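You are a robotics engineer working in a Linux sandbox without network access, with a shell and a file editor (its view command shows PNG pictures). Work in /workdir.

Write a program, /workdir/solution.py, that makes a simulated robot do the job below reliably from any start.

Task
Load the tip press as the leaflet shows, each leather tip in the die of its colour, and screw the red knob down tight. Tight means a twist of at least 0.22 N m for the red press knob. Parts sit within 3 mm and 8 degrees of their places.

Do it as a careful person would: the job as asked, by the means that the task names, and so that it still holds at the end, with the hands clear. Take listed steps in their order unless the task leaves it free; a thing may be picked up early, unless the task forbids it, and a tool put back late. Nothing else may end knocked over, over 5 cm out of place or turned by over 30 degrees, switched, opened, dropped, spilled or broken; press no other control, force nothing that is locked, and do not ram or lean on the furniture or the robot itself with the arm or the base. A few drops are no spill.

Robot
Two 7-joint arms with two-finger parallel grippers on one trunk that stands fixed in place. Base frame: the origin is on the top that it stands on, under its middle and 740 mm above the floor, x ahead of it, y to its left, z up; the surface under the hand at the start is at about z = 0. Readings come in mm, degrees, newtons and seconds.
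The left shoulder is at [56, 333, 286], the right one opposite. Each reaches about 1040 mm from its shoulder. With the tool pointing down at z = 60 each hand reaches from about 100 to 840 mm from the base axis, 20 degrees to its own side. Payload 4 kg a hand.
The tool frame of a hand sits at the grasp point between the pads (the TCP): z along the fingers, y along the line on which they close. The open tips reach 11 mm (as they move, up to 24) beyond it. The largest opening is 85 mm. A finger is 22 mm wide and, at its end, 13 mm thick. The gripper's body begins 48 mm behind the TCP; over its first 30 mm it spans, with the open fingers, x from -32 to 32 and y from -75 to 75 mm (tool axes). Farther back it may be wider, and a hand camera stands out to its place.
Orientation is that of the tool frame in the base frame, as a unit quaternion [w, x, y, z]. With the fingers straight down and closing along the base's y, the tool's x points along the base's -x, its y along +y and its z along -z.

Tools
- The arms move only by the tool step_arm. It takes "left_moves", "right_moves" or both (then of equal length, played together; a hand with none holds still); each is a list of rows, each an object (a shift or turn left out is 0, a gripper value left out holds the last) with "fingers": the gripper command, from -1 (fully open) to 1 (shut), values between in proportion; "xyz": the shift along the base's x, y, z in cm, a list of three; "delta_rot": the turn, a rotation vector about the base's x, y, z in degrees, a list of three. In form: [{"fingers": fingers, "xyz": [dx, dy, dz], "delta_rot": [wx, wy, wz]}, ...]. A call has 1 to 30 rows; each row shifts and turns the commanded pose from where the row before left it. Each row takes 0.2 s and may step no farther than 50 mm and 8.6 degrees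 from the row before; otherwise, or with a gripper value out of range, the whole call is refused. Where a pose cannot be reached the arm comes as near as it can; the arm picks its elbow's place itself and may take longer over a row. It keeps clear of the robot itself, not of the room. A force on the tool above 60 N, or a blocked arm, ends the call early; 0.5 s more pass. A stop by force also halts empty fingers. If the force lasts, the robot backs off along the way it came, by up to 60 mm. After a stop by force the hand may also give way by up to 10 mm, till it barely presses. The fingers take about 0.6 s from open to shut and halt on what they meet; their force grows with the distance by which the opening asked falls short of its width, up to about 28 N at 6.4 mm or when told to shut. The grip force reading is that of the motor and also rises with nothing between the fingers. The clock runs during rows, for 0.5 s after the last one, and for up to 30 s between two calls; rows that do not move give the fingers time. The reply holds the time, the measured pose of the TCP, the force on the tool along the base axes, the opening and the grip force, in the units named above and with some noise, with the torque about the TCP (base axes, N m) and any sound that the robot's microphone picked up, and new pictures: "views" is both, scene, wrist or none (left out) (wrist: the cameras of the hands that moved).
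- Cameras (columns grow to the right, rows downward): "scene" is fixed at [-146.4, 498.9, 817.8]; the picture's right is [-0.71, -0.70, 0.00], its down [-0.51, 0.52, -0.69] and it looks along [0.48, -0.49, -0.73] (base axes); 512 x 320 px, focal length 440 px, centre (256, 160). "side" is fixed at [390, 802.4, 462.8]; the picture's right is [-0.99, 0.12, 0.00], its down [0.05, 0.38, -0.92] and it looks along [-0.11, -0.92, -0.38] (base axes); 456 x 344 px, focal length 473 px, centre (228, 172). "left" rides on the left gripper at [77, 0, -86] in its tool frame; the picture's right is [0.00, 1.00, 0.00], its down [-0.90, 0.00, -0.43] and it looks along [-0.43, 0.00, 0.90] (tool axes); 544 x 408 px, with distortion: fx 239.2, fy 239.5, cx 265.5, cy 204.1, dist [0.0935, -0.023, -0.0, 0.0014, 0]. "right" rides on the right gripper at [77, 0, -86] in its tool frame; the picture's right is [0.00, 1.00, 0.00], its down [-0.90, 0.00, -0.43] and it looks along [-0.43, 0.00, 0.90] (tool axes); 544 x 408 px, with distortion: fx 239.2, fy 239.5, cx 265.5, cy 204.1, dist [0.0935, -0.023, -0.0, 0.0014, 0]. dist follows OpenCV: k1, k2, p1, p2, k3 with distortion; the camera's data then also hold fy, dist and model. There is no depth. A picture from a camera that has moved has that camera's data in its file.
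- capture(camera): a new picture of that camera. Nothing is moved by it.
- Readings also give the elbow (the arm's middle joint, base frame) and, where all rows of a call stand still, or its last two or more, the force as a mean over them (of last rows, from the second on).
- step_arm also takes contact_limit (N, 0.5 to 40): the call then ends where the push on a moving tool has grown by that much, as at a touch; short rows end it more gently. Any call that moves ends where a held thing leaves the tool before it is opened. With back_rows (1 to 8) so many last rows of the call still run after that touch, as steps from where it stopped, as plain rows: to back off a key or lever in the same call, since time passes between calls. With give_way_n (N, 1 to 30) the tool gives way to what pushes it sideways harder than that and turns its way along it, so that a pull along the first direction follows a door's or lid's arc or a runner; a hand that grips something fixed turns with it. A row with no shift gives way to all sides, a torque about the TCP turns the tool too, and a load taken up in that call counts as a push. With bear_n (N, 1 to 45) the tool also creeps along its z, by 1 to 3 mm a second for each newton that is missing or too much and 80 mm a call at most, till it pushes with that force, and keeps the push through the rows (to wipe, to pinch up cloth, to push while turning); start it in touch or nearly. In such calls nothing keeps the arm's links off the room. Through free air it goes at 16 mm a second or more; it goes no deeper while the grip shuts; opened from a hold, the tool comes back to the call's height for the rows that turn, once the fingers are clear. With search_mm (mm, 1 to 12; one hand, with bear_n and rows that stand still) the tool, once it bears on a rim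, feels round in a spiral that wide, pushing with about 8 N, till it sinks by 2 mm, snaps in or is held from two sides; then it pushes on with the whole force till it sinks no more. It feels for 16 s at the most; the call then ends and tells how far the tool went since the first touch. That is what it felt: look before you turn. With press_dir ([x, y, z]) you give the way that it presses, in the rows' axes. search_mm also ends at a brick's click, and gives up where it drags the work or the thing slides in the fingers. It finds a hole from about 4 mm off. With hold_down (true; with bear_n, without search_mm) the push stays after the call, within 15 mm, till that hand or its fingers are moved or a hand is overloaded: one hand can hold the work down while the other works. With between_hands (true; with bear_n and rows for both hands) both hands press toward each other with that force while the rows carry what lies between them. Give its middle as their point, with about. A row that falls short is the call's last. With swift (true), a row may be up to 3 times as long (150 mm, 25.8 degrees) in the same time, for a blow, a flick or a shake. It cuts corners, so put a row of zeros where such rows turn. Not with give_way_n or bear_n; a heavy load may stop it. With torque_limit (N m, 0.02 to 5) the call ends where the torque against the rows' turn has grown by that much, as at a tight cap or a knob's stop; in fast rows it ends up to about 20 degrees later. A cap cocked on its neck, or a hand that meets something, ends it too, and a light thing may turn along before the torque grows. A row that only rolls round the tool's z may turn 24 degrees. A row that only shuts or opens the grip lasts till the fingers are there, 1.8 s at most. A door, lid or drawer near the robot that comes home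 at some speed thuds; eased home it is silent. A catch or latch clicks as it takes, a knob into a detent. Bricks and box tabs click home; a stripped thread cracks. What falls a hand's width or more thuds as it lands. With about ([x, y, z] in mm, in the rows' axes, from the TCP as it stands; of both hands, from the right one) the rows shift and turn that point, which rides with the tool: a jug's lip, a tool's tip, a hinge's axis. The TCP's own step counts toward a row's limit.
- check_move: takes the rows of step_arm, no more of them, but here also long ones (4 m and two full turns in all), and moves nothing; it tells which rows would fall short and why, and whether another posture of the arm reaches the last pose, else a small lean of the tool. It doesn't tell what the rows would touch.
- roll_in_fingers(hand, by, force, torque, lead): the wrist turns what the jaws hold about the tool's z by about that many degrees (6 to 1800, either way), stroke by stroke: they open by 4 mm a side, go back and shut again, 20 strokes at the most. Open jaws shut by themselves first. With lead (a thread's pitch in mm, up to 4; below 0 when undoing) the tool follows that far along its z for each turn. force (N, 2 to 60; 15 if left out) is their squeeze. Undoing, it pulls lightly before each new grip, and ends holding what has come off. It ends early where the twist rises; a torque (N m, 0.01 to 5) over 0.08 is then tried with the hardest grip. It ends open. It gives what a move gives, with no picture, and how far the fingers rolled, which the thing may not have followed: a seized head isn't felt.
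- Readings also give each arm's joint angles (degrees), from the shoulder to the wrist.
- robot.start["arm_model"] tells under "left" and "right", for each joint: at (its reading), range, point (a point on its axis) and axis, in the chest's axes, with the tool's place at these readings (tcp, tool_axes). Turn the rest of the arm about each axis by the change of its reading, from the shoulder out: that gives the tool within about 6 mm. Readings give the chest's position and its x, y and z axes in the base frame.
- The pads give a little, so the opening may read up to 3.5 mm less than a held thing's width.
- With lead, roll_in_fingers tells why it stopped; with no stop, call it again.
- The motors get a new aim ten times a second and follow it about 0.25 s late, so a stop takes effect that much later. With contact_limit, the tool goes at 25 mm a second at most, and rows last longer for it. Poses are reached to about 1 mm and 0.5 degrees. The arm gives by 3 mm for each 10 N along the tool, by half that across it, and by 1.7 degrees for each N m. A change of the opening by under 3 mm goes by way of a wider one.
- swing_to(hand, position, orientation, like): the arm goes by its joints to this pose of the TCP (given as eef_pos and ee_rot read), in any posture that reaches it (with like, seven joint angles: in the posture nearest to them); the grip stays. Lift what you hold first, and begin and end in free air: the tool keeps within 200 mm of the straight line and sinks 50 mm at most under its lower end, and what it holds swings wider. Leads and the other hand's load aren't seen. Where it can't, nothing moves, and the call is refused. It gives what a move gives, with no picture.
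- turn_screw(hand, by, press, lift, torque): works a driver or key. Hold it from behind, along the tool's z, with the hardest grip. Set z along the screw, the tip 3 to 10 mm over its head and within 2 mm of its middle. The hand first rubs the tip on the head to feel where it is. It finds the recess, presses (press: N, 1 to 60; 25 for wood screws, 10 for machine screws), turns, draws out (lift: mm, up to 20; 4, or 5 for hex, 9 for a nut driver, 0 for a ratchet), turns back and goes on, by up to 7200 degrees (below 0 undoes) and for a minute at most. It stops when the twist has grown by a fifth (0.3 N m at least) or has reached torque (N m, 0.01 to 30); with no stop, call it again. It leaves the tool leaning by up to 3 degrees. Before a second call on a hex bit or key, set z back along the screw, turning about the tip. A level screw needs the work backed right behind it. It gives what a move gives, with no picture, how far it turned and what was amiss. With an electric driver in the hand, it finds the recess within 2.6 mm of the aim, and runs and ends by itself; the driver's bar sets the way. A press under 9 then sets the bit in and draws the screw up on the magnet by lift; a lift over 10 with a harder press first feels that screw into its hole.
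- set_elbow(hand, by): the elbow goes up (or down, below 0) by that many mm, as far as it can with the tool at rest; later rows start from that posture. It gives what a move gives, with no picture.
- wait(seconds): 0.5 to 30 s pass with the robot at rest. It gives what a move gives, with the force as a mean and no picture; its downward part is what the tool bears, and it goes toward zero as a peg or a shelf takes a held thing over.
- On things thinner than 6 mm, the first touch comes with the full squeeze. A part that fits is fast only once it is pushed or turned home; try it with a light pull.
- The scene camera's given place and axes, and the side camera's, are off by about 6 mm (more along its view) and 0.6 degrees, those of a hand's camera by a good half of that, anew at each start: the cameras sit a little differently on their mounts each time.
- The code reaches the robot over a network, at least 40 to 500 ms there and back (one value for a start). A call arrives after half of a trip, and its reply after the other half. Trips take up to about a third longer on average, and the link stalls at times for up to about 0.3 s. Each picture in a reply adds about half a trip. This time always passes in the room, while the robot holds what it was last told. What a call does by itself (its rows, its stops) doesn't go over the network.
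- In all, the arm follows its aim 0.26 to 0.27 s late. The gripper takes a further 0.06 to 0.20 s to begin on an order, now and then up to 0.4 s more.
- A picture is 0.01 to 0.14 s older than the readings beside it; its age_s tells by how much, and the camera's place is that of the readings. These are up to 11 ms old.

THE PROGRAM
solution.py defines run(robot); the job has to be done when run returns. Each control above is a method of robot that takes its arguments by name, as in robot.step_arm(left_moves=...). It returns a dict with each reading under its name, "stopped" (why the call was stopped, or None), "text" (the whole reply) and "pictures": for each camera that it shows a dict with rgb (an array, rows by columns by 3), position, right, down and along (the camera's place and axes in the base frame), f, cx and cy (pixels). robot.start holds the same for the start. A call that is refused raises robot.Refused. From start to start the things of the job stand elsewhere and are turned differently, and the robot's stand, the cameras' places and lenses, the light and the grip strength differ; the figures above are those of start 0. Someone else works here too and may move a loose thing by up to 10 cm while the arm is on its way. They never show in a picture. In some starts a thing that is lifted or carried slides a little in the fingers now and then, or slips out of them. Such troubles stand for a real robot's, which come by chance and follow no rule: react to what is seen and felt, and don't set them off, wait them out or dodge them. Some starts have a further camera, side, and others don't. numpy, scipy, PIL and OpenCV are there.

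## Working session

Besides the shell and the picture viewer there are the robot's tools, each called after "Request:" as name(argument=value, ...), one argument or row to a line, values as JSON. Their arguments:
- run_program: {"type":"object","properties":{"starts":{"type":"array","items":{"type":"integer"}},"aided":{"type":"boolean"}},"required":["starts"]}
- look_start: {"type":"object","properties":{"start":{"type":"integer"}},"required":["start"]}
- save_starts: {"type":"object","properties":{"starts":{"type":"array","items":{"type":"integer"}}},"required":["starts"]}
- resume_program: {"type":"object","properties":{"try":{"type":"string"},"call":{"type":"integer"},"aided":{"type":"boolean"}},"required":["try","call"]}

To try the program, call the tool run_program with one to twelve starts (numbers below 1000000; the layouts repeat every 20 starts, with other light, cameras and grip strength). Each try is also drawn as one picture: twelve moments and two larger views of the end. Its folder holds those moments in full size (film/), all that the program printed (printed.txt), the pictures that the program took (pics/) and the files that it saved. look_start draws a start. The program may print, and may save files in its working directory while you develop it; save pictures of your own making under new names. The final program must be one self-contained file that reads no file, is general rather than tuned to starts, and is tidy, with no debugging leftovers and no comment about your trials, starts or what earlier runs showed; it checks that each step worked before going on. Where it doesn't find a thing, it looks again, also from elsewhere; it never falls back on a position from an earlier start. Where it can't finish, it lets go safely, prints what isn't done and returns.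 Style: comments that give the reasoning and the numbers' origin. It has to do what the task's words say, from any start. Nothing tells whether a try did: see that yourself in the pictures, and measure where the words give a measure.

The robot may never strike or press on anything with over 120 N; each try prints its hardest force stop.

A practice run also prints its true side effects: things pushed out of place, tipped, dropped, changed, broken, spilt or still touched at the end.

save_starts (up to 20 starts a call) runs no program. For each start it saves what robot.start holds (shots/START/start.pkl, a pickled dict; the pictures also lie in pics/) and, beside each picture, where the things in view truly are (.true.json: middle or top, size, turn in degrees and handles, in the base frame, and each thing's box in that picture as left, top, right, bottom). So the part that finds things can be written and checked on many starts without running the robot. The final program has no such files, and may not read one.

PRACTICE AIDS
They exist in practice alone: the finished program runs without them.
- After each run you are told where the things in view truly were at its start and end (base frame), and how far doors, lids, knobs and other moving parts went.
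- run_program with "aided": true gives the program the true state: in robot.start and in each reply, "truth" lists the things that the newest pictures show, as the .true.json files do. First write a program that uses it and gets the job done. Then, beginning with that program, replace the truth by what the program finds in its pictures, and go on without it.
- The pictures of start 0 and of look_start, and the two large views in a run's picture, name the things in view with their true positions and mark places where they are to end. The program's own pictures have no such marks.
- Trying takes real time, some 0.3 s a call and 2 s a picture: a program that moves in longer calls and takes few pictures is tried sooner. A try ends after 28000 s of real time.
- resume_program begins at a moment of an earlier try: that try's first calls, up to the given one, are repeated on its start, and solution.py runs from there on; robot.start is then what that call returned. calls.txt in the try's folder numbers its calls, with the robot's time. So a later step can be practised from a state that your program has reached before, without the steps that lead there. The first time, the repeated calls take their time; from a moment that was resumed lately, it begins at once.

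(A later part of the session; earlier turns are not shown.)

```bash
cd /workdir; cat src/00_head.py src/10_shapes.py src/40_arm.py src/70_run.py
```

```text
"""Load the tip press and screw its knob down.

The leaflet's order is: each tip into the die of its colour, a plunger shank down on each tip, the
plate hub up over the stud, the knob on top. Everything is found with the two hand cameras, by
fitting the edges of known shapes to their pictures. Each part is looked at closely before it is
taken, measured again in the fingers, and looked at once more where it was put.

Lengths are in mm, angles in degrees, in the robot's base frame unless said otherwise.
"""
import itertools

import cv2
import numpy as np
from scipy.spatial.transform import Rotation

X, Y, UP = np.eye(3)


class Setback(Exception):
    """A step did not go as planned; it may work after a fresh look."""


def turn(vector):
    """The rotation matrix of a rotation vector (or of many) in degrees."""
    return Rotation.from_rotvec(np.radians(vector)).as_matrix()


def turn_vector(matrix):
    return np.degrees(Rotation.from_matrix(matrix).as_rotvec())


def length(vectors):
    return np.linalg.norm(vectors, axis=-1)


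def unit(vectors):
    return vectors / (length(vectors)[..., None] + 1e-12)


def angle_between(a, b):
    return np.degrees(np.arctan2(length(np.cross(a, b)), np.sum(a * b, axis=-1)))


def align(a, b):
    """The smallest rotation that takes direction a to direction b."""
    return turn(unit(np.cross(a, b)) * angle_between(a, b))


def heading(degrees):
    a = np.radians(degrees)
    return np.stack([np.cos(a), np.sin(a), np.zeros_like(a)], axis=-1)


# ---------------------------------------------------------------------------------------------
# Shapes. The sizes were measured from close pictures; z is up from a thing's underside.
# ---------------------------------------------------------------------------------------------

class Tube:
    """A piece along z: round, or else with so many flat sides, and with a bore if inner > 0."""

    def __init__(self, outer, low, high, inner=0.0, at=(0.0, 0.0), sides=0):
        self.outer, self.inner, self.low, self.high, self.sides = outer, inner, low, high, sides
        self.at = np.array([at[0], at[1], 0.0])
        self.core = outer * np.cos(np.pi / sides) if sides else outer

    def ring(self, radius, spacing):
        return self.at + radius * heading(np.linspace(0, 360, max(12, int(2 * np.pi * radius / spacing)), endpoint=False))

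    def edges(self, spacing):
        """Points on the rims and the steps from each point to the next."""
        rims = []
        for radius in [self.outer] * (not self.sides) + [self.inner] * (self.inner > 0):
            ring = self.ring(radius, spacing)
            rims.append((ring, (np.roll(ring, -1, 0) - np.roll(ring, 1, 0)) / 2))
        corners = self.at + self.outer * heading((np.arange(self.sides + 1) + 0.5) * 360 / max(self.sides, 1))
        rims += [line(a, b, spacing) for a, b in zip(corners, corners[1:])]
        return [(points + z * UP, steps) for points, steps in rims for z in (self.low, self.high)]

    def outline(self, eye, spacing):
        """The two straight lines along which a round wall turns out of sight."""
        if self.sides:
            return []
        to = (eye - self.at)[:2]
        facing = np.degrees(np.arctan2(to[1], to[0]))
        half = np.degrees(np.arccos(min(1.0, self.outer / (length(to) + 1e-9))))
        feet = self.at + self.outer * heading(np.array([facing - half, facing + half]))
        return [line(foot + self.low * UP, foot + self.high * UP, spacing) for foot in feet]

    def hides(self, points, rays, margin):
        rise = np.where(np.abs(rays[:, 2]) < 1e-9, 1e-9, rays[:, 2])
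        a, b = (self.low - margin - points[:, 2]) / rise, (self.high + margin - points[:, 2]) / rise
        enter, leave = np.maximum(np.minimum(a, b), 0), np.minimum(np.maximum(a, b), 1)
        start, way = (points - self.at)[:, :2], rays[:, :2]
        nearest = np.clip(-np.sum(start * way, 1) / (np.sum(way * way, 1) + 1e-9), enter, leave)
        closest, first, last = (length(start + way * t[:, None]) for t in (nearest, enter, leave))
        return ((leave > enter) & (closest < self.core + margin)
                & (np.maximum(first, last) > self.inner - margin - 9 * (self.inner == 0)))

    def distance(self, points):
        out = np.hypot(points[..., 0] - self.at[0], points[..., 1] - self.at[1]) - self.outer
        over = np.maximum(self.low - points[..., 2], points[..., 2] - self.high)
        return np.hypot(np.maximum(out, 0), np.maximum(over, 0)) + np.minimum(np.maximum(out, over), 0)


class Block:
    """A box between two corners."""

    def __init__(self, low, high):
        self.low, self.high = np.array(low, float), np.array(high, float)
        self.corners = np.array(list(itertools.product(*zip(self.low, self.high))))

    def edges(self, spacing):
        return [line(a, b, spacing) for a, b in itertools.combinations(self.corners, 2)
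                if np.count_nonzero(a != b) == 1]

    def outline(self, eye, spacing):
        return []

    def hides(self, points, rays, margin):
        rays = np.where(np.abs(rays) < 1e-9, 1e-9, rays)
        a, b = (self.low - margin - points) / rays, (self.high + margin - points) / rays
        return np.maximum(np.minimum(a, b).max(1), 0) < np.minimum(np.maximum(a, b).min(1), 1)

    def distance(self, points):
        out = np.maximum(self.low - points, points - self.high)
        return length(np.maximum(out, 0)) + np.minimum(out.max(-1), 0)


def line(a, b, spacing):
    n = max(2, int(length(b - a) / spacing))
    return a + np.outer((np.arange(n) + 0.5) / n, b - a), np.tile((b - a) / n, (n, 1))


class Shape:
    """Pieces that move as one, with their edges sampled about every `spacing` mm.

    The bulk takes up room as well, but its edges are not looked for."""

    def __init__(self, spacing, *pieces, bulk=()):
        self.spacing, self.pieces, self.solids = spacing, pieces, (*pieces, *bulk)
        self.edges = [edge for piece in pieces for edge in piece.edges(spacing)]
        self.points = np.vstack([points for points, _ in self.edges])
        self.middle = (self.points.min(0) + self.points.max(0)) / 2
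        self.height = self.points[:, 2].max()
        self.radius = length(self.points[:, :2]).max()
        self.size = length(self.points - self.middle).max()
        extent = np.vstack([self.points, *(block.corners for block in bulk)])
        self.bounds = Block(extent.min(0), extent.max(0)).corners


BOARD_TOP = 9.0
BASE_TOP, DIE_TOP, STUD_TOP = 16.0, 29.0, 85.0
DIES = 28.5 * heading(np.array([90.0, 210.0, 330.0]))

TIP = Shape(1.2, Tube(7.0, 0, 8))
PLUNGER = Shape(1.5, Tube(7.0, 0, 17.5), Tube(9.5, 17.5, 28))
PLATE = Shape(2.5, Tube(39.0, 0, 6.7, inner=4.6), Tube(12.8, 6.7, 20, inner=4.6))
KNOB = Shape(1.5, Tube(12.5, 0, 9, inner=4.2), Tube(20.6, 9, 21, inner=4.2, sides=8))
BASE = Shape(2.5, Block((-70, -52, 0), (70, 52, BASE_TOP)), Tube(4.0, BASE_TOP, STUD_TOP),
             *(Tube(12.5, BASE_TOP, DIE_TOP, inner=7.5, at=die) for die in DIES))
BOARD = Shape(6.0, Block((-200, -95, 0), (200, 95, BOARD_TOP)))
# The leaflet is an A3 sheet that leans back on a prop; its lower edge is just off the table.
LEAFLET = Shape(6.0, Block((0, -210, 0), (0.5, 210, 297)), bulk=[Block((0, -210, -5), (170, 210, 297))])
LEAFLET_LEAN, LEAFLET_FOOT = 30.0, 4.0
# What the robot itself has standing on the table: the trunk's foot, bracket and pole, and the
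# columns of the two arms.
STAND = Shape(20.0, Tube(51, 0, 52), Tube(44, 52, 84), Block((-118, -32, 84), (68, 32, 106)),
              Block((-130, -18, 106), (17, 18, 900)),
              Tube(50, 0, 340, at=(60, 330)), Tube(50, 0, 340, at=(60, -330)))


class Thing:
    """A shape at a place (of its origin) with its axes as the columns of a matrix."""

    def __init__(self, shape, place, axes=np.eye(3), name=""):
        self.shape, self.name = shape, name
        self.place, self.axes = np.array(place, float), np.array(axes, float)
        self.support = self.evidence = self.seen = 0.0

    @classmethod
    def around(cls, shape, middle, axes, name=""):
        return cls(shape, middle - axes @ shape.middle, axes, name)

    def copy(self):
        return Thing(self.shape, self.place, self.axes, self.name)

    @property
    def axis(self):
        return self.axes[:, 2]

    @property
    def middle(self):
        return self.world(self.shape.middle)

    def world(self, points):
        return points @ self.axes.T + self.place

    def local(self, points):
        return (points - self.place) @ self.axes

    def edges(self, eye):
        """Edge points as seen from the eye, hidden ones too, and the steps along the edges."""
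        shape = self.shape
        edges = shape.edges + [edge for piece in shape.pieces
                               for edge in piece.outline(self.local(eye), shape.spacing)]
        return self.world(np.vstack([e[0] for e in edges])), np.vstack([e[1] for e in edges]) @ self.axes.T

    def hides(self, points, eye, margin=-0.25):
        """Which points it covers; the default margin lets its own surface show."""
        hidden = np.zeros(len(points), bool)
        rays = eye - points
        near = length(np.cross(unit(rays), self.middle - eye)) < self.shape.size + 2 * abs(margin)
        if near.any():
            points, rays = self.local(points[near]), rays[near] @ self.axes
            hidden[near] = np.any([piece.hides(points, rays, margin) for piece in self.shape.pieces], 0)
        return hidden

    def distance(self, points):
        points = self.local(points)
        return np.min([piece.distance(points) for piece in self.shape.solids], 0)


def finger_reach(opening):
    """How far the finger tips reach beyond the TCP: they swing on an arc, from 11 mm when open
    to 24.4 mm when nearly shut."""
    return np.interp(opening, [0, 14, 25, 40, 55, 70, 85], [24.4, 24.3, 23.8, 22.3, 19.8, 16.2, 11.0])


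def loft(spacing, front, back):
    """Points on the skin between two rectangles, each given as (x0, x1, y0, y1, z)."""
    ends = [np.array([[x0, y0, z], [x1, y1, z]], float) for x0, x1, y0, y1, z in (front, back)]
    sizes = [max(abs(end[1, i] - end[0, i]) for end in ends) for i in (0, 1)] + [length(ends[0] - ends[1]).max()]
    steps = [np.linspace(0, 1, int(size / spacing) + 2) for size in sizes]
    grid = np.stack(np.meshgrid(*steps), -1).reshape(-1, 3)
    grid = grid[np.any((grid == 0) | (grid == 1), 1)]
    a, b = (end[0] + grid * (end[1] - end[0]) for end in ends)
    return a + grid[:, 2:] * (b - a)


def gripper_pieces(opening):
    """Pads, inner links, outer links and palm as convex clouds of points in the tool frame."""
    reach, half = finger_reach(opening), opening / 2
    finger = [loft(4.5, (-11, 11, half, half + 13, reach), (-11, 11, half, half + 13, reach - 40)),
              loft(8, (-16, 16, half, half + 26, reach - 40), (-19.5, 19.5, 4, 45, -72)),
              loft(12, (-14, 14, 58, 75, -28), (-14, 14, 40, 75, -75))]
    return finger + [piece * [1, -1, 1] for piece in finger] + [loft(12, (-33, 33, -42, 42, -54), (-38, 38, -45, 45, -80))]


# The rest of the hand: its body, the camera on its stalk, a box opposite, the wrist and its sensor.
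HAND_BACK = np.vstack([loft(18, (-40, 40, -42, 42, -80), (-44, 44, -44, 44, -300)),
                       loft(12, (68, 100, -15, 15, -80), (68, 100, -15, 15, -115)),
                       loft(15, (-58, -40, -25, 25, -66), (-58, -40, -25, 25, -108)),
                       loft(18, (44, 92, -46, 46, -136), (44, 92, -46, 46, -168))])


# ---------------------------------------------------------------------------------------------
# The arms
# ---------------------------------------------------------------------------------------------

def tool_axes(yaw, lean=0.0):
    """Fingers down, leant about the line on which they close, and turned about the vertical.

    The camera is on the side opposite heading(yaw); a lean above 0 takes the wrist away from it."""
    return turn(np.multiply.outer(yaw, UP)) @ turn(np.multiply.outer(lean, Y)) @ np.diag([-1.0, 1.0, -1.0])


def between(start, end, step):
    """Poses (places, axes) along the straight way between two poses, the start left out."""
    shift, twist = end[0] - start[0], turn_vector(end[1] @ start[1].T)
    n = int(max(length(shift) / step, length(twist) / 8)) + 1  # a row may turn by 8.6 degrees
    shares = np.arange(1, n + 1)[:, None] / n
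    return start[0] + shares * shift, turn(shares * twist) @ start[1]


class Kinematics:
    """The robot's model of one arm, for many postures (rows of joint angles) at once."""

    def __init__(self, model, chest):
        self.at, self.range = np.array(model["at"]), np.array(model["range"])
        self.axes, self.points = unit(np.array(model["axis"])), np.array(model["point"]) + chest
        self.tcp = np.array(model["tcp"]) + chest
        self.tool = Rotation.from_matrix(np.transpose(model["tool_axes"])).as_matrix()

    def forward(self, joints):
        """The tool's places and axes, and a point on and the direction of each joint's axis."""
        spin, shift = np.tile(np.eye(3), (len(joints), 1, 1)), np.zeros((len(joints), 3))
        points, axes = np.empty((2, len(joints), 7, 3))
        for j in range(7):
            points[:, j], axes[:, j] = spin @ self.points[j] + shift, spin @ self.axes[j]
            spin = spin @ turn(np.outer(joints[:, j] - self.at[j], self.axes[j]))
            shift = points[:, j] - spin @ self.points[j]
        return spin @ self.tcp + shift, spin @ self.tool, points, axes

    def solve(self, places, axes, seed=None):
        """Postures for the poses, near the seed or else with the elbow up, and how many degrees
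        each stays clear of the joints' limits and of a straight wrist (negative: out of reach)."""
        joints = np.tile([0.0, 30, 0, 95, 0, 55, 0] if seed is None else seed, (len(places), 1))
        if seed is None:
            wrist = places - 310 * axes[:, :, 2] - self.points[1]
            joints[:, 0] = np.degrees(np.arctan2(wrist[:, 1], wrist[:, 0])) * self.axes[0, 2]
            left = self.forward(joints)[1].swapaxes(1, 2) @ axes
            roll = np.arctan2(left[:, 1, 0] - left[:, 0, 1], left[:, 0, 0] + left[:, 1, 1])
            joints[:, 6] = np.degrees(roll) * (self.axes[6] @ self.tool[:, 2])
        for step in range(14):
            now, now_axes, points, joint_axes = self.forward(joints)
            # 5 mm off counts as much as a degree off.
            error = np.c_[(places - now) / 5, turn_vector(axes @ now_axes.swapaxes(1, 2))]
            slopes = np.concatenate([np.radians(np.cross(joint_axes, now[:, None] - points)) / 5, joint_axes], 2)
            pull = joints * [0, 0, -0.5, 0, -0.1, 0, 0] * (seed is None and step < 10)
            rest = error - np.einsum("nj,njk->nk", pull, slopes)
            damped = slopes.swapaxes(1, 2) @ slopes + 1e-3 * np.eye(6)
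            change = pull + (slopes @ np.linalg.solve(damped, rest[..., None]))[..., 0]
            joints = joints + change / np.maximum(1, np.abs(change).max(1, keepdims=True) / 30)
        if seed is None:
            joints[:, 6] = (joints[:, 6] + 180) % 360 - 180
        # The last joint gets 6 degrees in reserve: at its limit the robot swings the elbow out.
        # The elbow gets 16: a straighter arm has only a few mm of reach left.
        room = np.minimum(joints - self.range[:, 0] - [0, 0, 0, 16, 0, 0, 0], self.range[:, 1] - joints) - [0, 0, 0, 0, 0, 0, 6]
        return joints, np.where(length(error) < 0.3, np.minimum(room.min(1), joints[:, 5] - 8), -99)


class Arm:
    """One arm with its gripper and camera. Both arms share the robot's latest readings."""

    def __init__(self, robot, side, readings):
        self.robot, self.side, self.readings = robot, side, readings
        self.sign = 1 if side == "left" else -1
        self.kinematics = Kinematics(robot.start["arm_model"][side], np.array(robot.start["chest position"]))
        self.mount = Mount()
        # Its rest is out to its own side and higher than the leaflet, where the other arm never comes.
        self.rest_pose = np.array([380.0, self.sign * 560, 340]), tool_axes(self.sign * 90.0)
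        # The TCP reading is about 1 mm off the place that the camera's data imply. All things are
        # measured by the camera, so the mean difference is added to the reading.
        self.differences = []
        self.held = None  # the part in the fingers, as a Thing in the tool frame
        self.held_width = 0.0

    def read(self, name):
        return np.array(self.readings[f"{self.side}_{name}"], float)

    @property
    def place(self):
        return self.read("eef_pos") + (np.mean(self.differences[-2:], 0) if self.differences else 0)

    @property
    def axes(self):
        return Rotation.from_quat(np.roll(self.read("ee_rot"), -1)).as_matrix()

    @property
    def opening(self):
        return float(self.read("gripper_width"))

    def call(self, control, **arguments):
        """Use one of the robot's controls; gives why it was stopped, or None."""
        try:
            reply = getattr(self.robot, control)(**arguments)
        except self.robot.Refused as refusal:
            raise Setback(f"the robot refused {control}: {refusal}") from None
        self.readings.update(reply)
        return reply["stopped"]

    def rows(self, rows, **options):
        return self.call("step_arm", **{f"{self.side}_moves": rows}, **options)

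    def steps(self, places, axes):
        """The rows that lead from the measured pose through these poses."""
        shifts = np.diff(np.vstack([self.place, places]), axis=0) / 10
        twists = turn_vector(axes @ np.concatenate([[self.axes], axes[:-1]]).swapaxes(1, 2))
        return [{"xyz": shift.tolist(), "delta_rot": twist.tolist()} for shift, twist in zip(shifts, twists)]

    def can_follow(self, places, axes):
        """Ask the robot, which knows its joints and its other arm better, about 30 of the poses."""
        some = np.unique(np.linspace(0, len(places) - 1, 30).round().astype(int))
        try:
            reply = self.robot.check_move(**{f"{self.side}_moves": self.steps(places[some], axes[some])})
        except self.robot.Refused:
            return False
        return "fall short" not in reply["text"]

    def follow(self, places, axes, **options):
        """Go through the poses and come to rest; gives why it stopped early, if it did."""
        rows = self.steps(places, axes) + [{"xyz": [0, 0, 0]}]
        for first in range(0, len(rows), 30):
            stopped = self.rows(rows[first:first + 30], **options)
            if stopped or length(self.place - places[:first + 30][-1]) > 8:
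                return stopped or "it fell short"
        return None

    def line(self, place, axes, step=20.0, **options):
        return self.follow(*between((self.place, self.axes), (place, axes), step), **options)

    def settle(self, place, axes, within=0.5, **options):
        """Work off the last millimetre, which the joints' friction leaves."""
        for _ in range(4):
            there = length(place - self.place) < within and length(turn_vector(axes @ self.axes.T)) < 0.5
            if there or self.line(place, axes, **options):
                return

    def swing(self, place, axes):
        """Go by the joints, so as to arrive with the elbow up."""
        joints, _ = self.kinematics.solve(place[None], axes[None])
        self.call("swing_to", hand=self.side, position=place.tolist(), like=joints[0].tolist(),
                  orientation=np.roll(Rotation.from_matrix(axes).as_quat(), 1).tolist())

    def untwist(self):
        """If the wrist has bent over backward or the elbow is far out, begin afresh from the rest."""
        joints = self.read("joint angles")
        if joints[5] < 0 or abs(joints[2]) > 70:
            self.line(self.place + max(0, self.rest_pose[0][2] - self.place[2]) * UP, self.axes)
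            self.swing(*self.rest_pose)

    def raise_elbow(self):
        """Rows let the elbow drift sideways; the plans count on it being up (third joint near 0)."""
        if abs(self.read("joint angles")[2]) > 30:
            self.call("set_elbow", hand=self.side, by=200)

    def grip(self, opening):
        self.rows([{"fingers": float(np.clip(1 - opening / 42.5, -1, 1))}])

    def look(self):
        view = View(self.robot.capture(camera=self.side)["pictures"][self.side], self.mount, self.opening)
        self.differences.append(view.tool_place - self.read("eef_pos"))
        return view

    def has_part(self):
        """The pads give by up to 3.5 mm, and the knob is 3 mm wider over its corners."""
        return -4 < self.opening - self.held_width < 4

    def holding(self, place=None, axes=None):
        """The held part in the base frame, with the tool as it stands or at the given pose."""
        place, axes = (self.place, self.axes) if place is None else (place, axes)
        return Thing(self.held.shape, place + axes @ self.held.place, axes @ self.held.axes, self.held.name)




def run(robot):
    job = Job(robot)
    try:
        job.work()
    except Setback as setback:
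        print(f"Setback: {setback}.")
    job.finish()
```

```bash
cd /workdir; cat src/20_view.py src/30_find.py
```

```text
# ---------------------------------------------------------------------------------------------
# Pictures, and fitting shapes to them
# ---------------------------------------------------------------------------------------------

CAMERA_PLACE = np.array([77.0, 0.0, -86.0])  # in the tool frame, as the robot's description gives it
CAMERA_AXES = turn([0, -25.38, 0]) @ turn([0, 0, 90])


class Mount:
    """What is learnt about one hand camera."""

    def __init__(self):
        self.error = np.zeros(6)  # how far it sits off its given place: shift and turn in its own axes
        self.grey = self.wood = np.zeros(3)  # how paper and the table look to it

    def balance(self, views):
        """In views of the whole table, the coolest twentieth is paper or steel, the warmest third wood."""
        colours = np.concatenate([view.colours[view.free > 0][::7] for view in views]) * [0, 1, 1]
        warmth = colours.sum(1)
        self.grey = np.median(colours[warmth <= np.percentile(warmth, 5)], 0)
        self.wood = np.median(colours[warmth >= np.percentile(warmth, 65)], 0) - self.grey


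def sample(image, pixels):
    """The image's values at pixel positions (an array of any shape, with u and v last)."""
    flat = pixels.reshape(-1, 2).astype(np.float32)
    padded = np.resize(flat, (len(flat) // 1024 + 1, 1024, 2))
    values = cv2.remap(image, padded, None, cv2.INTER_LINEAR, borderMode=cv2.BORDER_REPLICATE)
    return values.reshape((-1,) + image.shape[2:])[:len(flat)].reshape(pixels.shape[:-1] + image.shape[2:])


class View:
    """One picture of a hand camera."""

    def __init__(self, picture, mount, opening):
        self.picture, self.mount = picture, mount
        self.given_place = np.array(picture["position"], float)
        self.given_axes = Rotation.from_matrix(np.c_[picture["right"], picture["down"], picture["along"]]).as_matrix()
        self.tool_axes = self.given_axes @ CAMERA_AXES.T
        self.tool_place = self.given_place - self.tool_axes @ CAMERA_PLACE
        self.focal = np.array([picture["f"], picture.get("fy", picture["f"])])
        self.correct()
        rgb = picture["rgb"].astype(np.float32)
        # For edges: brightness and two colour differences, as shares of the typical brightness.
        # Colour counts more, because shadows and wood grain show mostly in brightness.
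        mix = np.float32([[1 / 3, 1 / 3, 1 / 3], [1.2, -1.2, 0], [0.5, 0.5, -1]])
        self.tones = rgb @ mix.T / max(40.0, float(np.median(rgb[:len(rgb) // 2])))
        # For colours: ln G, ln R/G and ln G/B; the last two hardly depend on the light's strength.
        self.colours = np.log(rgb + 8) @ np.float32([[0, 1, 0], [1, -1, 0], [0, 1, -1]]).T
        # 1 where the picture shows the room, 0 on its border and on the camera's own gripper.
        self.free = np.pad(np.ones(np.subtract(rgb.shape[:2], 6), np.float32), 3)
        for piece in gripper_pieces(opening):
            self.blank(piece @ self.tool_axes.T + self.tool_place)
        self.free = cv2.erode(self.free, np.ones((5, 5), np.uint8))

    def blank(self, points):
        """Leave out what lies behind a convex cloud of points."""
        cv2.fillConvexPoly(self.free, cv2.convexHull(np.round(self.project(points)).astype(np.int32)), 0)

    def correct(self):
        """Take up what is known by now about the camera's mount."""
        self.eye = self.given_place + self.given_axes @ self.mount.error[:3]
        self.axes = self.given_axes @ turn(self.mount.error[3:])

    def project(self, points):
        local = (points - self.eye) @ self.axes
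        depth = np.maximum(local[..., 2], 1.0)
        # The lens formula holds only a little beyond the picture's corners (radius 1.35).
        radius = np.hypot(local[..., 0], local[..., 1]) / depth
        x, y = (local[..., i] / depth / np.maximum(1, radius / 1.7) for i in (0, 1))
        k1, k2, p1, p2, k3 = self.picture.get("dist", np.zeros(5))
        r2 = x * x + y * y
        gain = 1 + r2 * (k1 + r2 * (k2 + r2 * k3))
        bent = np.stack([x * gain + 2 * p1 * x * y + p2 * (r2 + 2 * x * x),
                         y * gain + p1 * (r2 + 2 * y * y) + 2 * p2 * x * y], -1)
        return bent * self.focal + [self.picture["cx"], self.picture["cy"]]

    def shows(self, points, things=(), margin=-0.25):
        shown = sample(self.free, self.project(points)) > 0.99
        for thing in things:
            shown[shown] = ~thing.hides(points[shown], self.eye, margin)
        return shown

    def colours_at(self, points):
        return sample(self.colours, self.project(points)) - self.mount.grey


CLEAR_EDGE = 0.10  # a step in tone across 1.5 px; wood grain stays under about 0.04


def match_edges(thing, view, others, reach):
    """Look across each visible edge of the thing, `reach` pixels each way, for the picture's edge.

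    Gives the edge points, their normals in the picture, how far along these the picture's edge
    lies, how clear it is (0 to 1) and how many pixels of edge each point stands for."""
    points, steps = thing.edges(view.eye)
    shown = view.shows(points, [thing, *others])
    points, steps = points[shown], steps[shown]
    pixels = view.project(points)
    along = view.project(points + steps / 2) - view.project(points - steps / 2)
    tangents = unit(along)
    normals = tangents[:, ::-1] * [-1, 1]
    shifts = np.arange(-reach - 1.5, reach + 1.51, 0.25)
    across = pixels[:, None] + normals[:, None] * shifts[:, None]
    profile = sum(sample(view.tones, across + k * tangents[:, None]) for k in (-1, 0, 1)) / 3
    step, shifts = length(profile[:, 6:] - profile[:, :-6]), shifts[3:-3]
    # Beyond a clear step, more contrast counts little: a faint edge close by should win over a
    # strong one farther off.
    best = np.argmax(np.sqrt(step) * np.exp(-0.5 * (shifts / reach) ** 2), 1)
    nearby = np.abs(shifts - shifts[best][:, None]) <= 1.25
    peak = np.max(step * nearby, 1, initial=0)
    weights = np.maximum(step - 0.7 * peak[:, None], 0) * nearby + 1e-9
    offsets = weights @ shifts / weights.sum(1)
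    clear = np.clip((peak / CLEAR_EDGE - 0.3) / 0.7, 0, 1)
    return points, normals, offsets, clear, length(along)


def fit(things, views, slacks, reaches=(4, 3, 2, 1.5), others=(), frame=np.eye(3), calibrate=False):
    """Move the things till their edges lie on the pictures' edges (robust Gauss-Newton steps).

    A slack says how far a thing may plausibly shift and turn along the frame's axes. With
    calibrate, the cameras' mounts are fitted too. Each thing is then rated, see rate()."""
    mounts = list(dict.fromkeys(view.mount for view in views)) if calibrate else []
    # The mounts are said to be off by about 3 mm, more along their view, and 0.35 degrees.
    stiffness = 1 / np.concatenate([*slacks, *[[4, 4, 7, 0.5, 0.5, 0.5]] * len(mounts)]) ** 2
    moved = np.concatenate([np.zeros(6 * len(things)), *(mount.error for mount in mounts)])
    for reach in reaches:
        rows, offsets, weights = [], [], []
        for (i, thing), view in itertools.product(enumerate(things), views):
            rest = [other for other in (*things, *others) if other is not thing]
            points, normals, offset, clear, span = match_edges(thing, view, rest, reach)
            local = (points - view.eye) @ view.axes
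            # Pixels along the normal for each mm that a point moves, in the camera's axes.
            slope = np.c_[normals, -np.sum(normals * local[:, :2], 1) / local[:, 2]] * view.focal[0] / local[:, 2:]
            pull = slope @ view.axes.T
            row = np.zeros((len(points), len(moved)))
            row[:, 6 * i:6 * i + 6] = np.c_[pull @ frame, np.radians(np.cross(points - thing.middle, pull)) @ frame]
            if calibrate:
                j = 6 * (len(things) + mounts.index(view.mount))
                row[:, j:j + 6] = -np.c_[slope, np.radians(np.cross(local, slope))]
            rows.append(row)
            offsets.append(offset)
            weights.append(clear * np.minimum(span / 2, 1))
        rows, offsets, weights = np.vstack(rows), np.concatenate(offsets), np.concatenate(weights)
        step = np.zeros(len(moved))
        for _ in range(4):
            weighted = rows.T * weights / (1 + ((offsets - rows @ step) / (reach / 3)) ** 2)
            step = np.linalg.solve(weighted @ rows + np.diag(stiffness), weighted @ offsets - stiffness * moved)
        moved += step
        for thing, change in zip(things, step.reshape(-1, 6)):
            middle = thing.middle + frame @ change[:3]
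            thing.axes = turn(frame @ change[3:]) @ thing.axes
            thing.place = middle - thing.axes @ thing.shape.middle
        for mount, change in zip(mounts, step.reshape(-1, 6)[len(things):]):
            mount.error += change
        for view in views if calibrate else ():
            view.correct()
    for thing in things:
        rate(thing, views, [other for other in (*things, *others) if other is not thing], reaches[-1])


def rate(thing, views, others, reach=1.5):
    """Set seen (pixels of the thing's edges in view), support (the share of them that the pictures
    bear out) and evidence (pixels borne out, less the third that clutter would give as well)."""
    hits = seen = 0.0
    for view in views:
        _, _, offsets, clear, span = match_edges(thing, view, others, reach)
        hits += np.sum(span * clear * np.exp(-2 * (offsets / reach) ** 2))
        seen += np.sum(span)
    thing.seen, thing.support, thing.evidence = seen, hits / max(seen, 20), hits - seen / 3


# ---------------------------------------------------------------------------------------------
# Finding things: colour in a top-down map proposes places, the edge fit decides
# ---------------------------------------------------------------------------------------------

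TABLE = ((290, 0), (390, 560))  # the middle and half the size of the area that the arms can reach


def table_grid(step, around=TABLE[0], half=TABLE[1]):
    xs, ys = (np.arange(mid - span, mid + span, step, dtype=float) for mid, span in zip(around, half))
    return np.stack([*np.meshgrid(xs, ys, indexing="ij"), np.zeros((len(xs), len(ys)))], -1)


def shown_on(grid, view, things, margin):
    return view.shows(grid.reshape(-1, 3), things, margin).reshape(grid.shape[:2])


def wood_map(grid, views, things):
    """Redness and yellowness on the grid, and where any view shows it.

    Each camera is scaled so that paper and steel read 0 and the table's wood about 0.9; the pale
    board then reads about 0.4 in redness and 0.6 in yellowness, whatever the colour cast."""
    total, count = np.zeros(grid.shape[:2] + (2,)), np.zeros(grid.shape[:2])
    for view in views:
        shown = shown_on(grid, view, things, 4)
        total[shown] += view.colours_at(grid[shown])[:, 1:] / np.maximum(view.mount.wood[1:], 0.1)
        count += shown
    mean = total / np.maximum(count, 1)[..., None]
    return mean[..., 0], mean[..., 1], count > 0


def stencil_matches(feature, grid, inside, around, yaws, count):
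    """The best places and turns for a patch that is low in the feature, with a high rim around."""
    step = grid[1, 0, 0] - grid[0, 0, 0]
    found = []
    for yaw in yaws:
        n = int(length(around.corners[:, :2]).max() / step) + 1
        points = table_grid(step, (step / 2, step / 2), [(n + 0.5) * step] * 2) @ turn(yaw * UP)
        patch = inside.distance(points) < 0
        rim = (around.distance(points) < 0) & ~patch
        score = cv2.filter2D(feature.astype(np.float32), -1, np.float32(rim / rim.sum() - patch / patch.sum()),
                             borderType=cv2.BORDER_CONSTANT)
        found += [(score[cell], grid[cell], yaw) for cell in peaks(score, int(30 / step), count)]
    best = []
    for _, place, yaw in sorted(found, key=lambda match: -match[0]):
        if len(best) < count and all(length(place - other) > 30 for other, _ in best):
            best.append((place * [1, 1, 0], yaw))
    return best


def peaks(score, radius, count, least=-np.inf):
    tops = (score >= cv2.dilate(score, np.ones((2 * radius + 1,) * 2, np.uint8))) & (score > least)
    cells = np.argwhere(tops)
    return [tuple(cell) for cell in cells[np.argsort(-score[tops])[:count]]]


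def rectangle(x, y, x_from=None):
    return Block((-x if x_from is None else x_from, -y, -1), (x, y, 1))


def best_views(point, views, things, count):
    """The nearest views that show a point."""
    showing = [view for view in views if view.shows(point[None], things)[0]]
    return sorted(showing, key=lambda view: length(view.eye - point))[:count]


def best_fit(guesses, views, slack, others, reaches=(5, 3.5, 2.5, 1.5)):
    for guess in guesses:
        fit([guess], views, [slack], reaches, others)
    return max(guesses, key=lambda guess: guess.evidence)


def colours_of(points, views, things):
    return np.vstack([view.colours_at(points[view.shows(points, things)]) for view in views])


def colour_name(colours):
    """Red, blue, black or brown, whichever most of the colours look like."""
    _, red, yellow = np.median(colours, 0) if len(colours) else np.zeros(3)
    # Black reads about (0.04, 0.01), blue (-0.34, -0.26), brown (0.33, 0.39) and red (0.7, 0.05).
    if red - yellow > 0.25 and red > 0.3:
        return "red"
    if red + yellow < -0.25:
        return "blue"
    return "black" if red + yellow < 0.35 else "brown"


def part_name(part, views, others):
    """What the part is called, or None if its colour does not go with its shape."""
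    colours = colours_of(part.middle + 0.6 * (part.world(part.shape.points) - part.middle), views, others)
    around = colours_of(part.middle + heading(np.arange(0, 360, 10.0)) * (part.shape.size + 12), views, others)
    if not len(colours) or not len(around):
        return None
    colour = colour_name(colours)
    if part.shape is TIP:
        # Black leather is half as bright as the wood around it or less; print on paper is not.
        pale = colour == "black" and np.percentile(colours[:, 0], 70) > np.percentile(around[:, 0], 60) - 0.25
        return f"{colour} tip" if colour in TIP_COLOURS and not pale else None
    if part.shape is KNOB:
        return "knob" if colour == "red" else None
    if colour in ("red", "blue"):
        return None
    # Steel mirrors what is around it. Brass glares in part, but the rest is yellower than 0.3,
    # while the board's paper label stays near 0.2.
    return "plate" if part.shape is PLATE else "plunger" if np.percentile(colours[:, 2], 85) > 0.27 else None


FLAT = [20, 20, 0.1, 0.05, 0.05, 10]  # the slack of a thing that can only slide on the table
LOOSE = [10, 10, 4, 6, 6, 20]  # and of one that may lean on an edge
WIDE = (10, 8, 6, 5, 4, 4)  # pixels to search while the cameras' mounts may still be unknown
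SUPPORTED = 0.45  # true fits have 0.55 to 0.9 of their edges borne out, false ones mostly under 0.4
EVIDENT = 35.0  # a tip in two views has 50 px of evidence or more, a fleck of shadow rarely 30
TIP_COLOURS = ("blue", "brown", "black")


class Seat:
    """Where a part belongs, in the base's frame; the mouth that leads there is at a given height,
    and the fingers can take the part `depth` into it."""

    def __init__(self, name, shape, place, mouth, depth):
        self.name, self.shape, self.place, self.depth = name, shape, place, depth
        self.mouth = place * [1, 1, 0] + mouth * UP

    def part(self, base):
        return Thing(self.shape, base.world(self.place), base.axes, self.name)


class Scene:
    """What is known of the things on the table."""

    def __init__(self):
        self.stand = Thing(STAND, [0, 0, 0])
        self.leaflet = self.board = self.base = None
        self.loose = []  # parts that lie about
        self.filled = []  # seats that have their part

    def fixtures(self):
        return [thing for thing in (self.stand, self.leaflet, self.board, self.base) if thing]

    def fitted(self):
        return [seat.part(self.base) for seat in self.filled]

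    def things(self, but=None):
        return [thing for thing in (*self.fixtures(), *self.loose, *self.fitted()) if thing is not but]

    def ground(self, points, with_base=True):
        """The height of what a part would rest on at these places, and which thing that is."""
        height, kind = np.zeros(points.shape[:-1]), np.zeros(points.shape[:-1], int)
        for i, thing in enumerate([self.board, self.base][:1 + with_base], 1):
            if thing:
                block = thing.shape.pieces[0]
                top = (thing.world(block.high * UP) - points * [1, 1, 0]) @ thing.axis / thing.axis[2]
                over = np.all(np.abs(thing.local(points * [1, 1, 0] + top[..., None] * UP)[..., :2]) < block.high[:2], -1)
                height, kind = np.where(over, top, height), np.where(over, i, kind)
        return height, kind

    def resting(self, shape, place, tilt, yaw):
        """The shape with its middle over the place, tilted toward the yaw, let down on the ground."""
        thing = Thing.around(shape, place * [1, 1, 0], turn(yaw * UP) @ turn(tilt * Y))
        thing.place[2] += self.ground(place, shape is not BASE)[0] - thing.world(shape.points)[:, 2].min()
        return thing

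    def find_fixtures(self, views):
        """Find the leaflet, the board and the base; what is not found keeps its last known pose."""
        grid = table_grid(3.0) + 8 * UP
        _, yellow, shown = wood_map(grid, views, [self.stand])
        matches = stencil_matches(np.clip((yellow - 0.35) / 0.2, -1, 1) * shown, grid, rectangle(24, 210, 0),
                                  rectangle(24, 240, -21), range(-60, 61, 3), 2)
        guesses = [Thing(LEAFLET, place + LEAFLET_FOOT * UP, turn(yaw * UP) @ turn(LEAFLET_LEAN * Y)) for place, yaw in matches]
        self.leaflet = self.trusted(best_fit(guesses, views, FLAT, [self.stand], WIDE), "leaflet") or self.leaflet

        others = [thing for thing in (self.stand, self.leaflet) if thing]
        red, yellow, shown = wood_map(grid, views, others)
        wood = np.clip((yellow - 0.35) / 0.2, -1, 1) * shown
        matches = stencil_matches(np.clip((red - 0.6) / 0.2, -1, 1) * (wood > 0), grid, rectangle(200, 95),
                                  rectangle(221, 116), range(0, 180, 3), 2)
        guesses = [Thing(BOARD, place, turn(yaw * UP)) for place, yaw in matches]
        self.board = self.trusted(best_fit(guesses, views, FLAT, others, WIDE), "board") or self.board

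        # Only the dies tell the base from itself turned by half a turn, so both are tried.
        matches = stencil_matches(wood, grid, rectangle(70, 52), rectangle(85, 67), range(0, 180, 5), 2)
        guesses = [self.resting(BASE, place, 0, yaw + flip) for place, yaw in matches for flip in (0, 180)]
        self.base = self.trusted(best_fit(guesses, views, LOOSE, others, WIDE), "base") or self.base

    @staticmethod
    def trusted(thing, name):
        thing.name = name
        return thing if thing.support > SUPPORTED else None

    def seats(self, views):
        """The seats in the leaflet's order, with the dies' colours as the views show them."""
        rims = [self.base.world(die + DIE_TOP * UP + 10 * heading(np.arange(0, 360, 15.0))) for die in DIES]
        colours = [colour_name(colours_of(rim, views, [self.base])) for rim in rims]
        if sorted(colours) != sorted(TIP_COLOURS):
            raise Setback(f"the dies look {', '.join(colours)}")
        # The parts stack up from the base's top. A tip goes 4 mm into its die before the fingers meet
        # the rim, a plunger 6 mm; the knob slides 6.5 mm down the stud before its thread begins.
        heights = BASE_TOP + np.cumsum([0, TIP.height, PLUNGER.height, PLATE.height])
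        return [*(Seat(f"{colour} tip", TIP, die + heights[0] * UP, DIE_TOP, 4.0) for colour, die in zip(colours, DIES)),
                *(Seat("plunger", PLUNGER, die + heights[1] * UP, DIE_TOP, 6.0) for die in DIES),
                Seat("plate", PLATE, heights[2] * UP, STUD_TOP, STUD_TOP - heights[2]),
                Seat("knob", KNOB, heights[3] * UP, STUD_TOP, 6.5)]

    def oddness(self, grid, views, things):
        """How far the colour 4 mm over the ground stands out from the ground's own, nearby.

        A point inside a part looks odd from every side; glare, shadows' edges and things at other
        heights do not, so the lower quartile over the views is taken."""
        height, kind = self.ground(grid)
        grid = grid + (height[..., None] + 4) * UP
        step = grid[1, 0, 0] - grid[0, 0, 0]
        maps = []
        for view in views:
            shown = shown_on(grid, view, [thing for thing in things if thing is not self.board], 1.5)
            colours = np.zeros(grid.shape, np.float32)
            colours[shown] = view.colours_at(grid[shown]) * [0.3, 1, 1]
            odd = np.full(shown.shape, np.inf, np.float32)
            for ground in np.unique(kind[shown]):
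                weight = np.float32(shown & (kind == ground))
                for _ in range(2):
                    share = cv2.blur(weight, (int(50 / step),) * 2)
                    apart = length(colours - cv2.blur(colours * weight[..., None], (int(50 / step),) * 2) / (share[..., None] + 1e-6))
                    weight = np.float32(shown & (kind == ground)) / (1 + (apart / 0.06) ** 2)
                near = cv2.dilate(np.uint8(kind == ground), np.ones((int(10 / step) | 1,) * 2, np.uint8)) > 0
                odd = np.where(near, np.minimum(odd, apart), odd)
            maps.append(np.where(shown, np.minimum(odd, 0.3), np.inf))
        maps = np.sort(maps, 0)
        count = np.isfinite(maps).sum(0)
        odd = np.take_along_axis(maps, (count // 4)[None], 0)[0]
        return cv2.GaussianBlur(np.float32(np.where(count > 0, odd, 0)), (0, 0), 3.5 / step), grid

    def guesses(self, shape, place):
        """The ways that a part can rest on level ground: upright, overturned and on its side."""
        # A plunger's head lifts that end by 8 degrees; a knob's corners repeat every 45 degrees.
        tilts = {TIP: [(0, [0]), (90, range(0, 180, 30))],
                 PLUNGER: [(0, [0]), (180, [0]), (82, range(0, 360, 20))],
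                 KNOB: [(0, [0, 15, 30]), (180, [0, 15, 30]), (90, range(0, 360, 45))],
                 PLATE: [(0, [0]), (180, [0])]}[shape]
        guesses = [self.resting(shape, place, tilt, yaw) for tilt, yaws in tilts for yaw in yaws]
        # Next to an edge, it may be on either side of it.
        steps = self.ground(place + 9 * heading(np.arange(0, 360, 45.0)))[0] - self.ground(place)[0]
        step = steps[np.argmax(np.abs(steps))]
        return guesses + [Thing(shape, guess.place + step * UP, guess.axes) for guess in guesses if abs(step) > 3]

    def identify(self, shapes, place, views, others):
        """The part of these shapes that best explains the pictures at a place, if any does."""
        views = best_views(place, views, others, 4)
        if not views:
            return None
        others = [thing for thing in others if thing.distance(place) < 120 and thing is not self.board]
        # The place is good to about 7 mm, so that is how far the search for edges reaches at first.
        reach = np.clip(7 * views[0].focal[0] / length(views[0].eye - place), 5, 9)
        reaches = (reach, 0.7 * reach, 3, 1.5)
        guesses = [guess for shape in shapes for guess in self.guesses(shape, place)]
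        part = best_fit(guesses, views, FLAT, others, reaches)
        if part.evidence < EVIDENT / 3:
            return None
        # A fit can catch on a shadow's edge, so the best and the upright guess start again from all round.
        starts = dict.fromkeys([part, next(guess for guess in guesses if guess.shape is shapes[-1])])
        guesses = [Thing(start.shape, start.place + 4.5 * heading(yaw), start.axes) for start in starts for yaw in range(0, 360, 60)]
        part = best_fit([part, *guesses], views, FLAT, others, (4, 3, 2, 1.5))
        # It may also lean on an edge, but has to fit clearly better so: shadows feign tilts.
        tilt = {PLATE: 10, KNOB: 25}.get(part.shape)
        leaning = [part.copy()] + [self.resting(part.shape, place, tilt, yaw) for yaw in range(0, 360, 50) if tilt]
        leaning = best_fit(leaning, views, LOOSE, others, (*reaches[:3], 2, 1.5, 1.5))
        rim = part.middle + heading(np.arange(0, 360, 30.0)) * (part.shape.size + 3)
        uneven = self.ground(rim)[1].any() and np.ptp(self.ground(rim)[0]) > 0.5
        points = leaning.world(leaning.shape.points)
        sunk = np.percentile(self.ground(points)[0] - points[:, 2], 90) > 2
        if leaning.support > part.support + (0.05 if uneven else 0.2) and not sunk:
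            part = leaning
        part.name = part_name(part, views, others)
        return part if part.name and part.support > SUPPORTED and part.evidence > EVIDENT else None

    def find_plate(self, views, area, known):
        """The plate is a grey disc on wood."""
        grid = table_grid(3.0, *area) + 10 * UP
        _, yellow, shown = wood_map(grid, views, [thing for thing in known if thing is not self.board])
        matches = stencil_matches(np.clip((yellow - 0.35) / 0.2, -1, 1) * shown, grid, Tube(39, -1, 1), rectangle(48, 48), [0], 3)
        found = [self.identify([PLATE], place + 25 * UP, views, known) for place, _ in matches]
        return sorted(filter(None, found), key=lambda part: -part.evidence)[:1]

    def odd_spots(self, views, area, known):
        """The middles of compact odd patches, the most striking first; the ground's edges give streaks."""
        odd, grid = self.oddness(table_grid(2.0, *area), views, known)
        across = np.round(13 * heading(np.arange(0, 180, 15))[:, :2]).astype(int)  # 26 mm: past any small part's rim
        streak = np.max([np.minimum(np.roll(odd, cells, (0, 1)), np.roll(odd, -cells, (0, 1))) for cells in across], 0)
        spots = []
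        for cell in peaks(odd - streak, 5, 24, least=0.06):  # the faintest part, a brown tip, has 0.09
            patches = cv2.connectedComponents(np.uint8((odd > 0.55 * odd[cell]) & (length(grid - grid[cell]) < 32)))[1]
            patch = grid[patches == patches[cell]]
            spots += [patch.mean(0)] + [grid[cell]] * int(length(patch.mean(0) - grid[cell]) > 8)
        return spots

    def has_room(self, part, things):
        return all(thing.distance(part.middle) > 2 for thing in things if thing is not self.board)

    def find_parts(self, views, area=TABLE):
        """Bring what is known of the loose parts in an area up to date."""
        fixed = [*self.fixtures(), *self.fitted()]

        def inside(place, margin):
            return np.all(np.abs(place[:2] - area[0]) < np.subtract(area[1], margin))

        old = [part for part in self.loose if inside(part.middle, part.shape.size + 10)]
        outside = [part for part in self.loose if part not in old]
        found = []
        if not any(part.shape is PLATE and inside(part.middle, -50) for part in outside):
            found = self.find_plate(views, area, fixed + outside)
        for place in self.odd_spots(views, area, fixed + outside + found):
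            known = fixed + outside + found
            if inside(place, 10) and all(part.distance(place) > 8 for part in outside + found):
                red = colour_name(colours_of(place[None], views, fixed)) == "red"
                part = self.identify([KNOB] if red else [TIP, PLUNGER], place, views, known)
                if part and self.has_room(part, known):
                    found.append(part)
        self.loose = found + outside
        # A part known before is forgotten only where the views show well that it is gone.
        for part in old:
            rate(part, views, fixed + found, 2.5)
            if all(new.distance(part.middle) > 6 for new in found) and self.has_room(part, fixed) and (part.seen < 60 or part.support > 0.35):
                self.loose.append(part)
```

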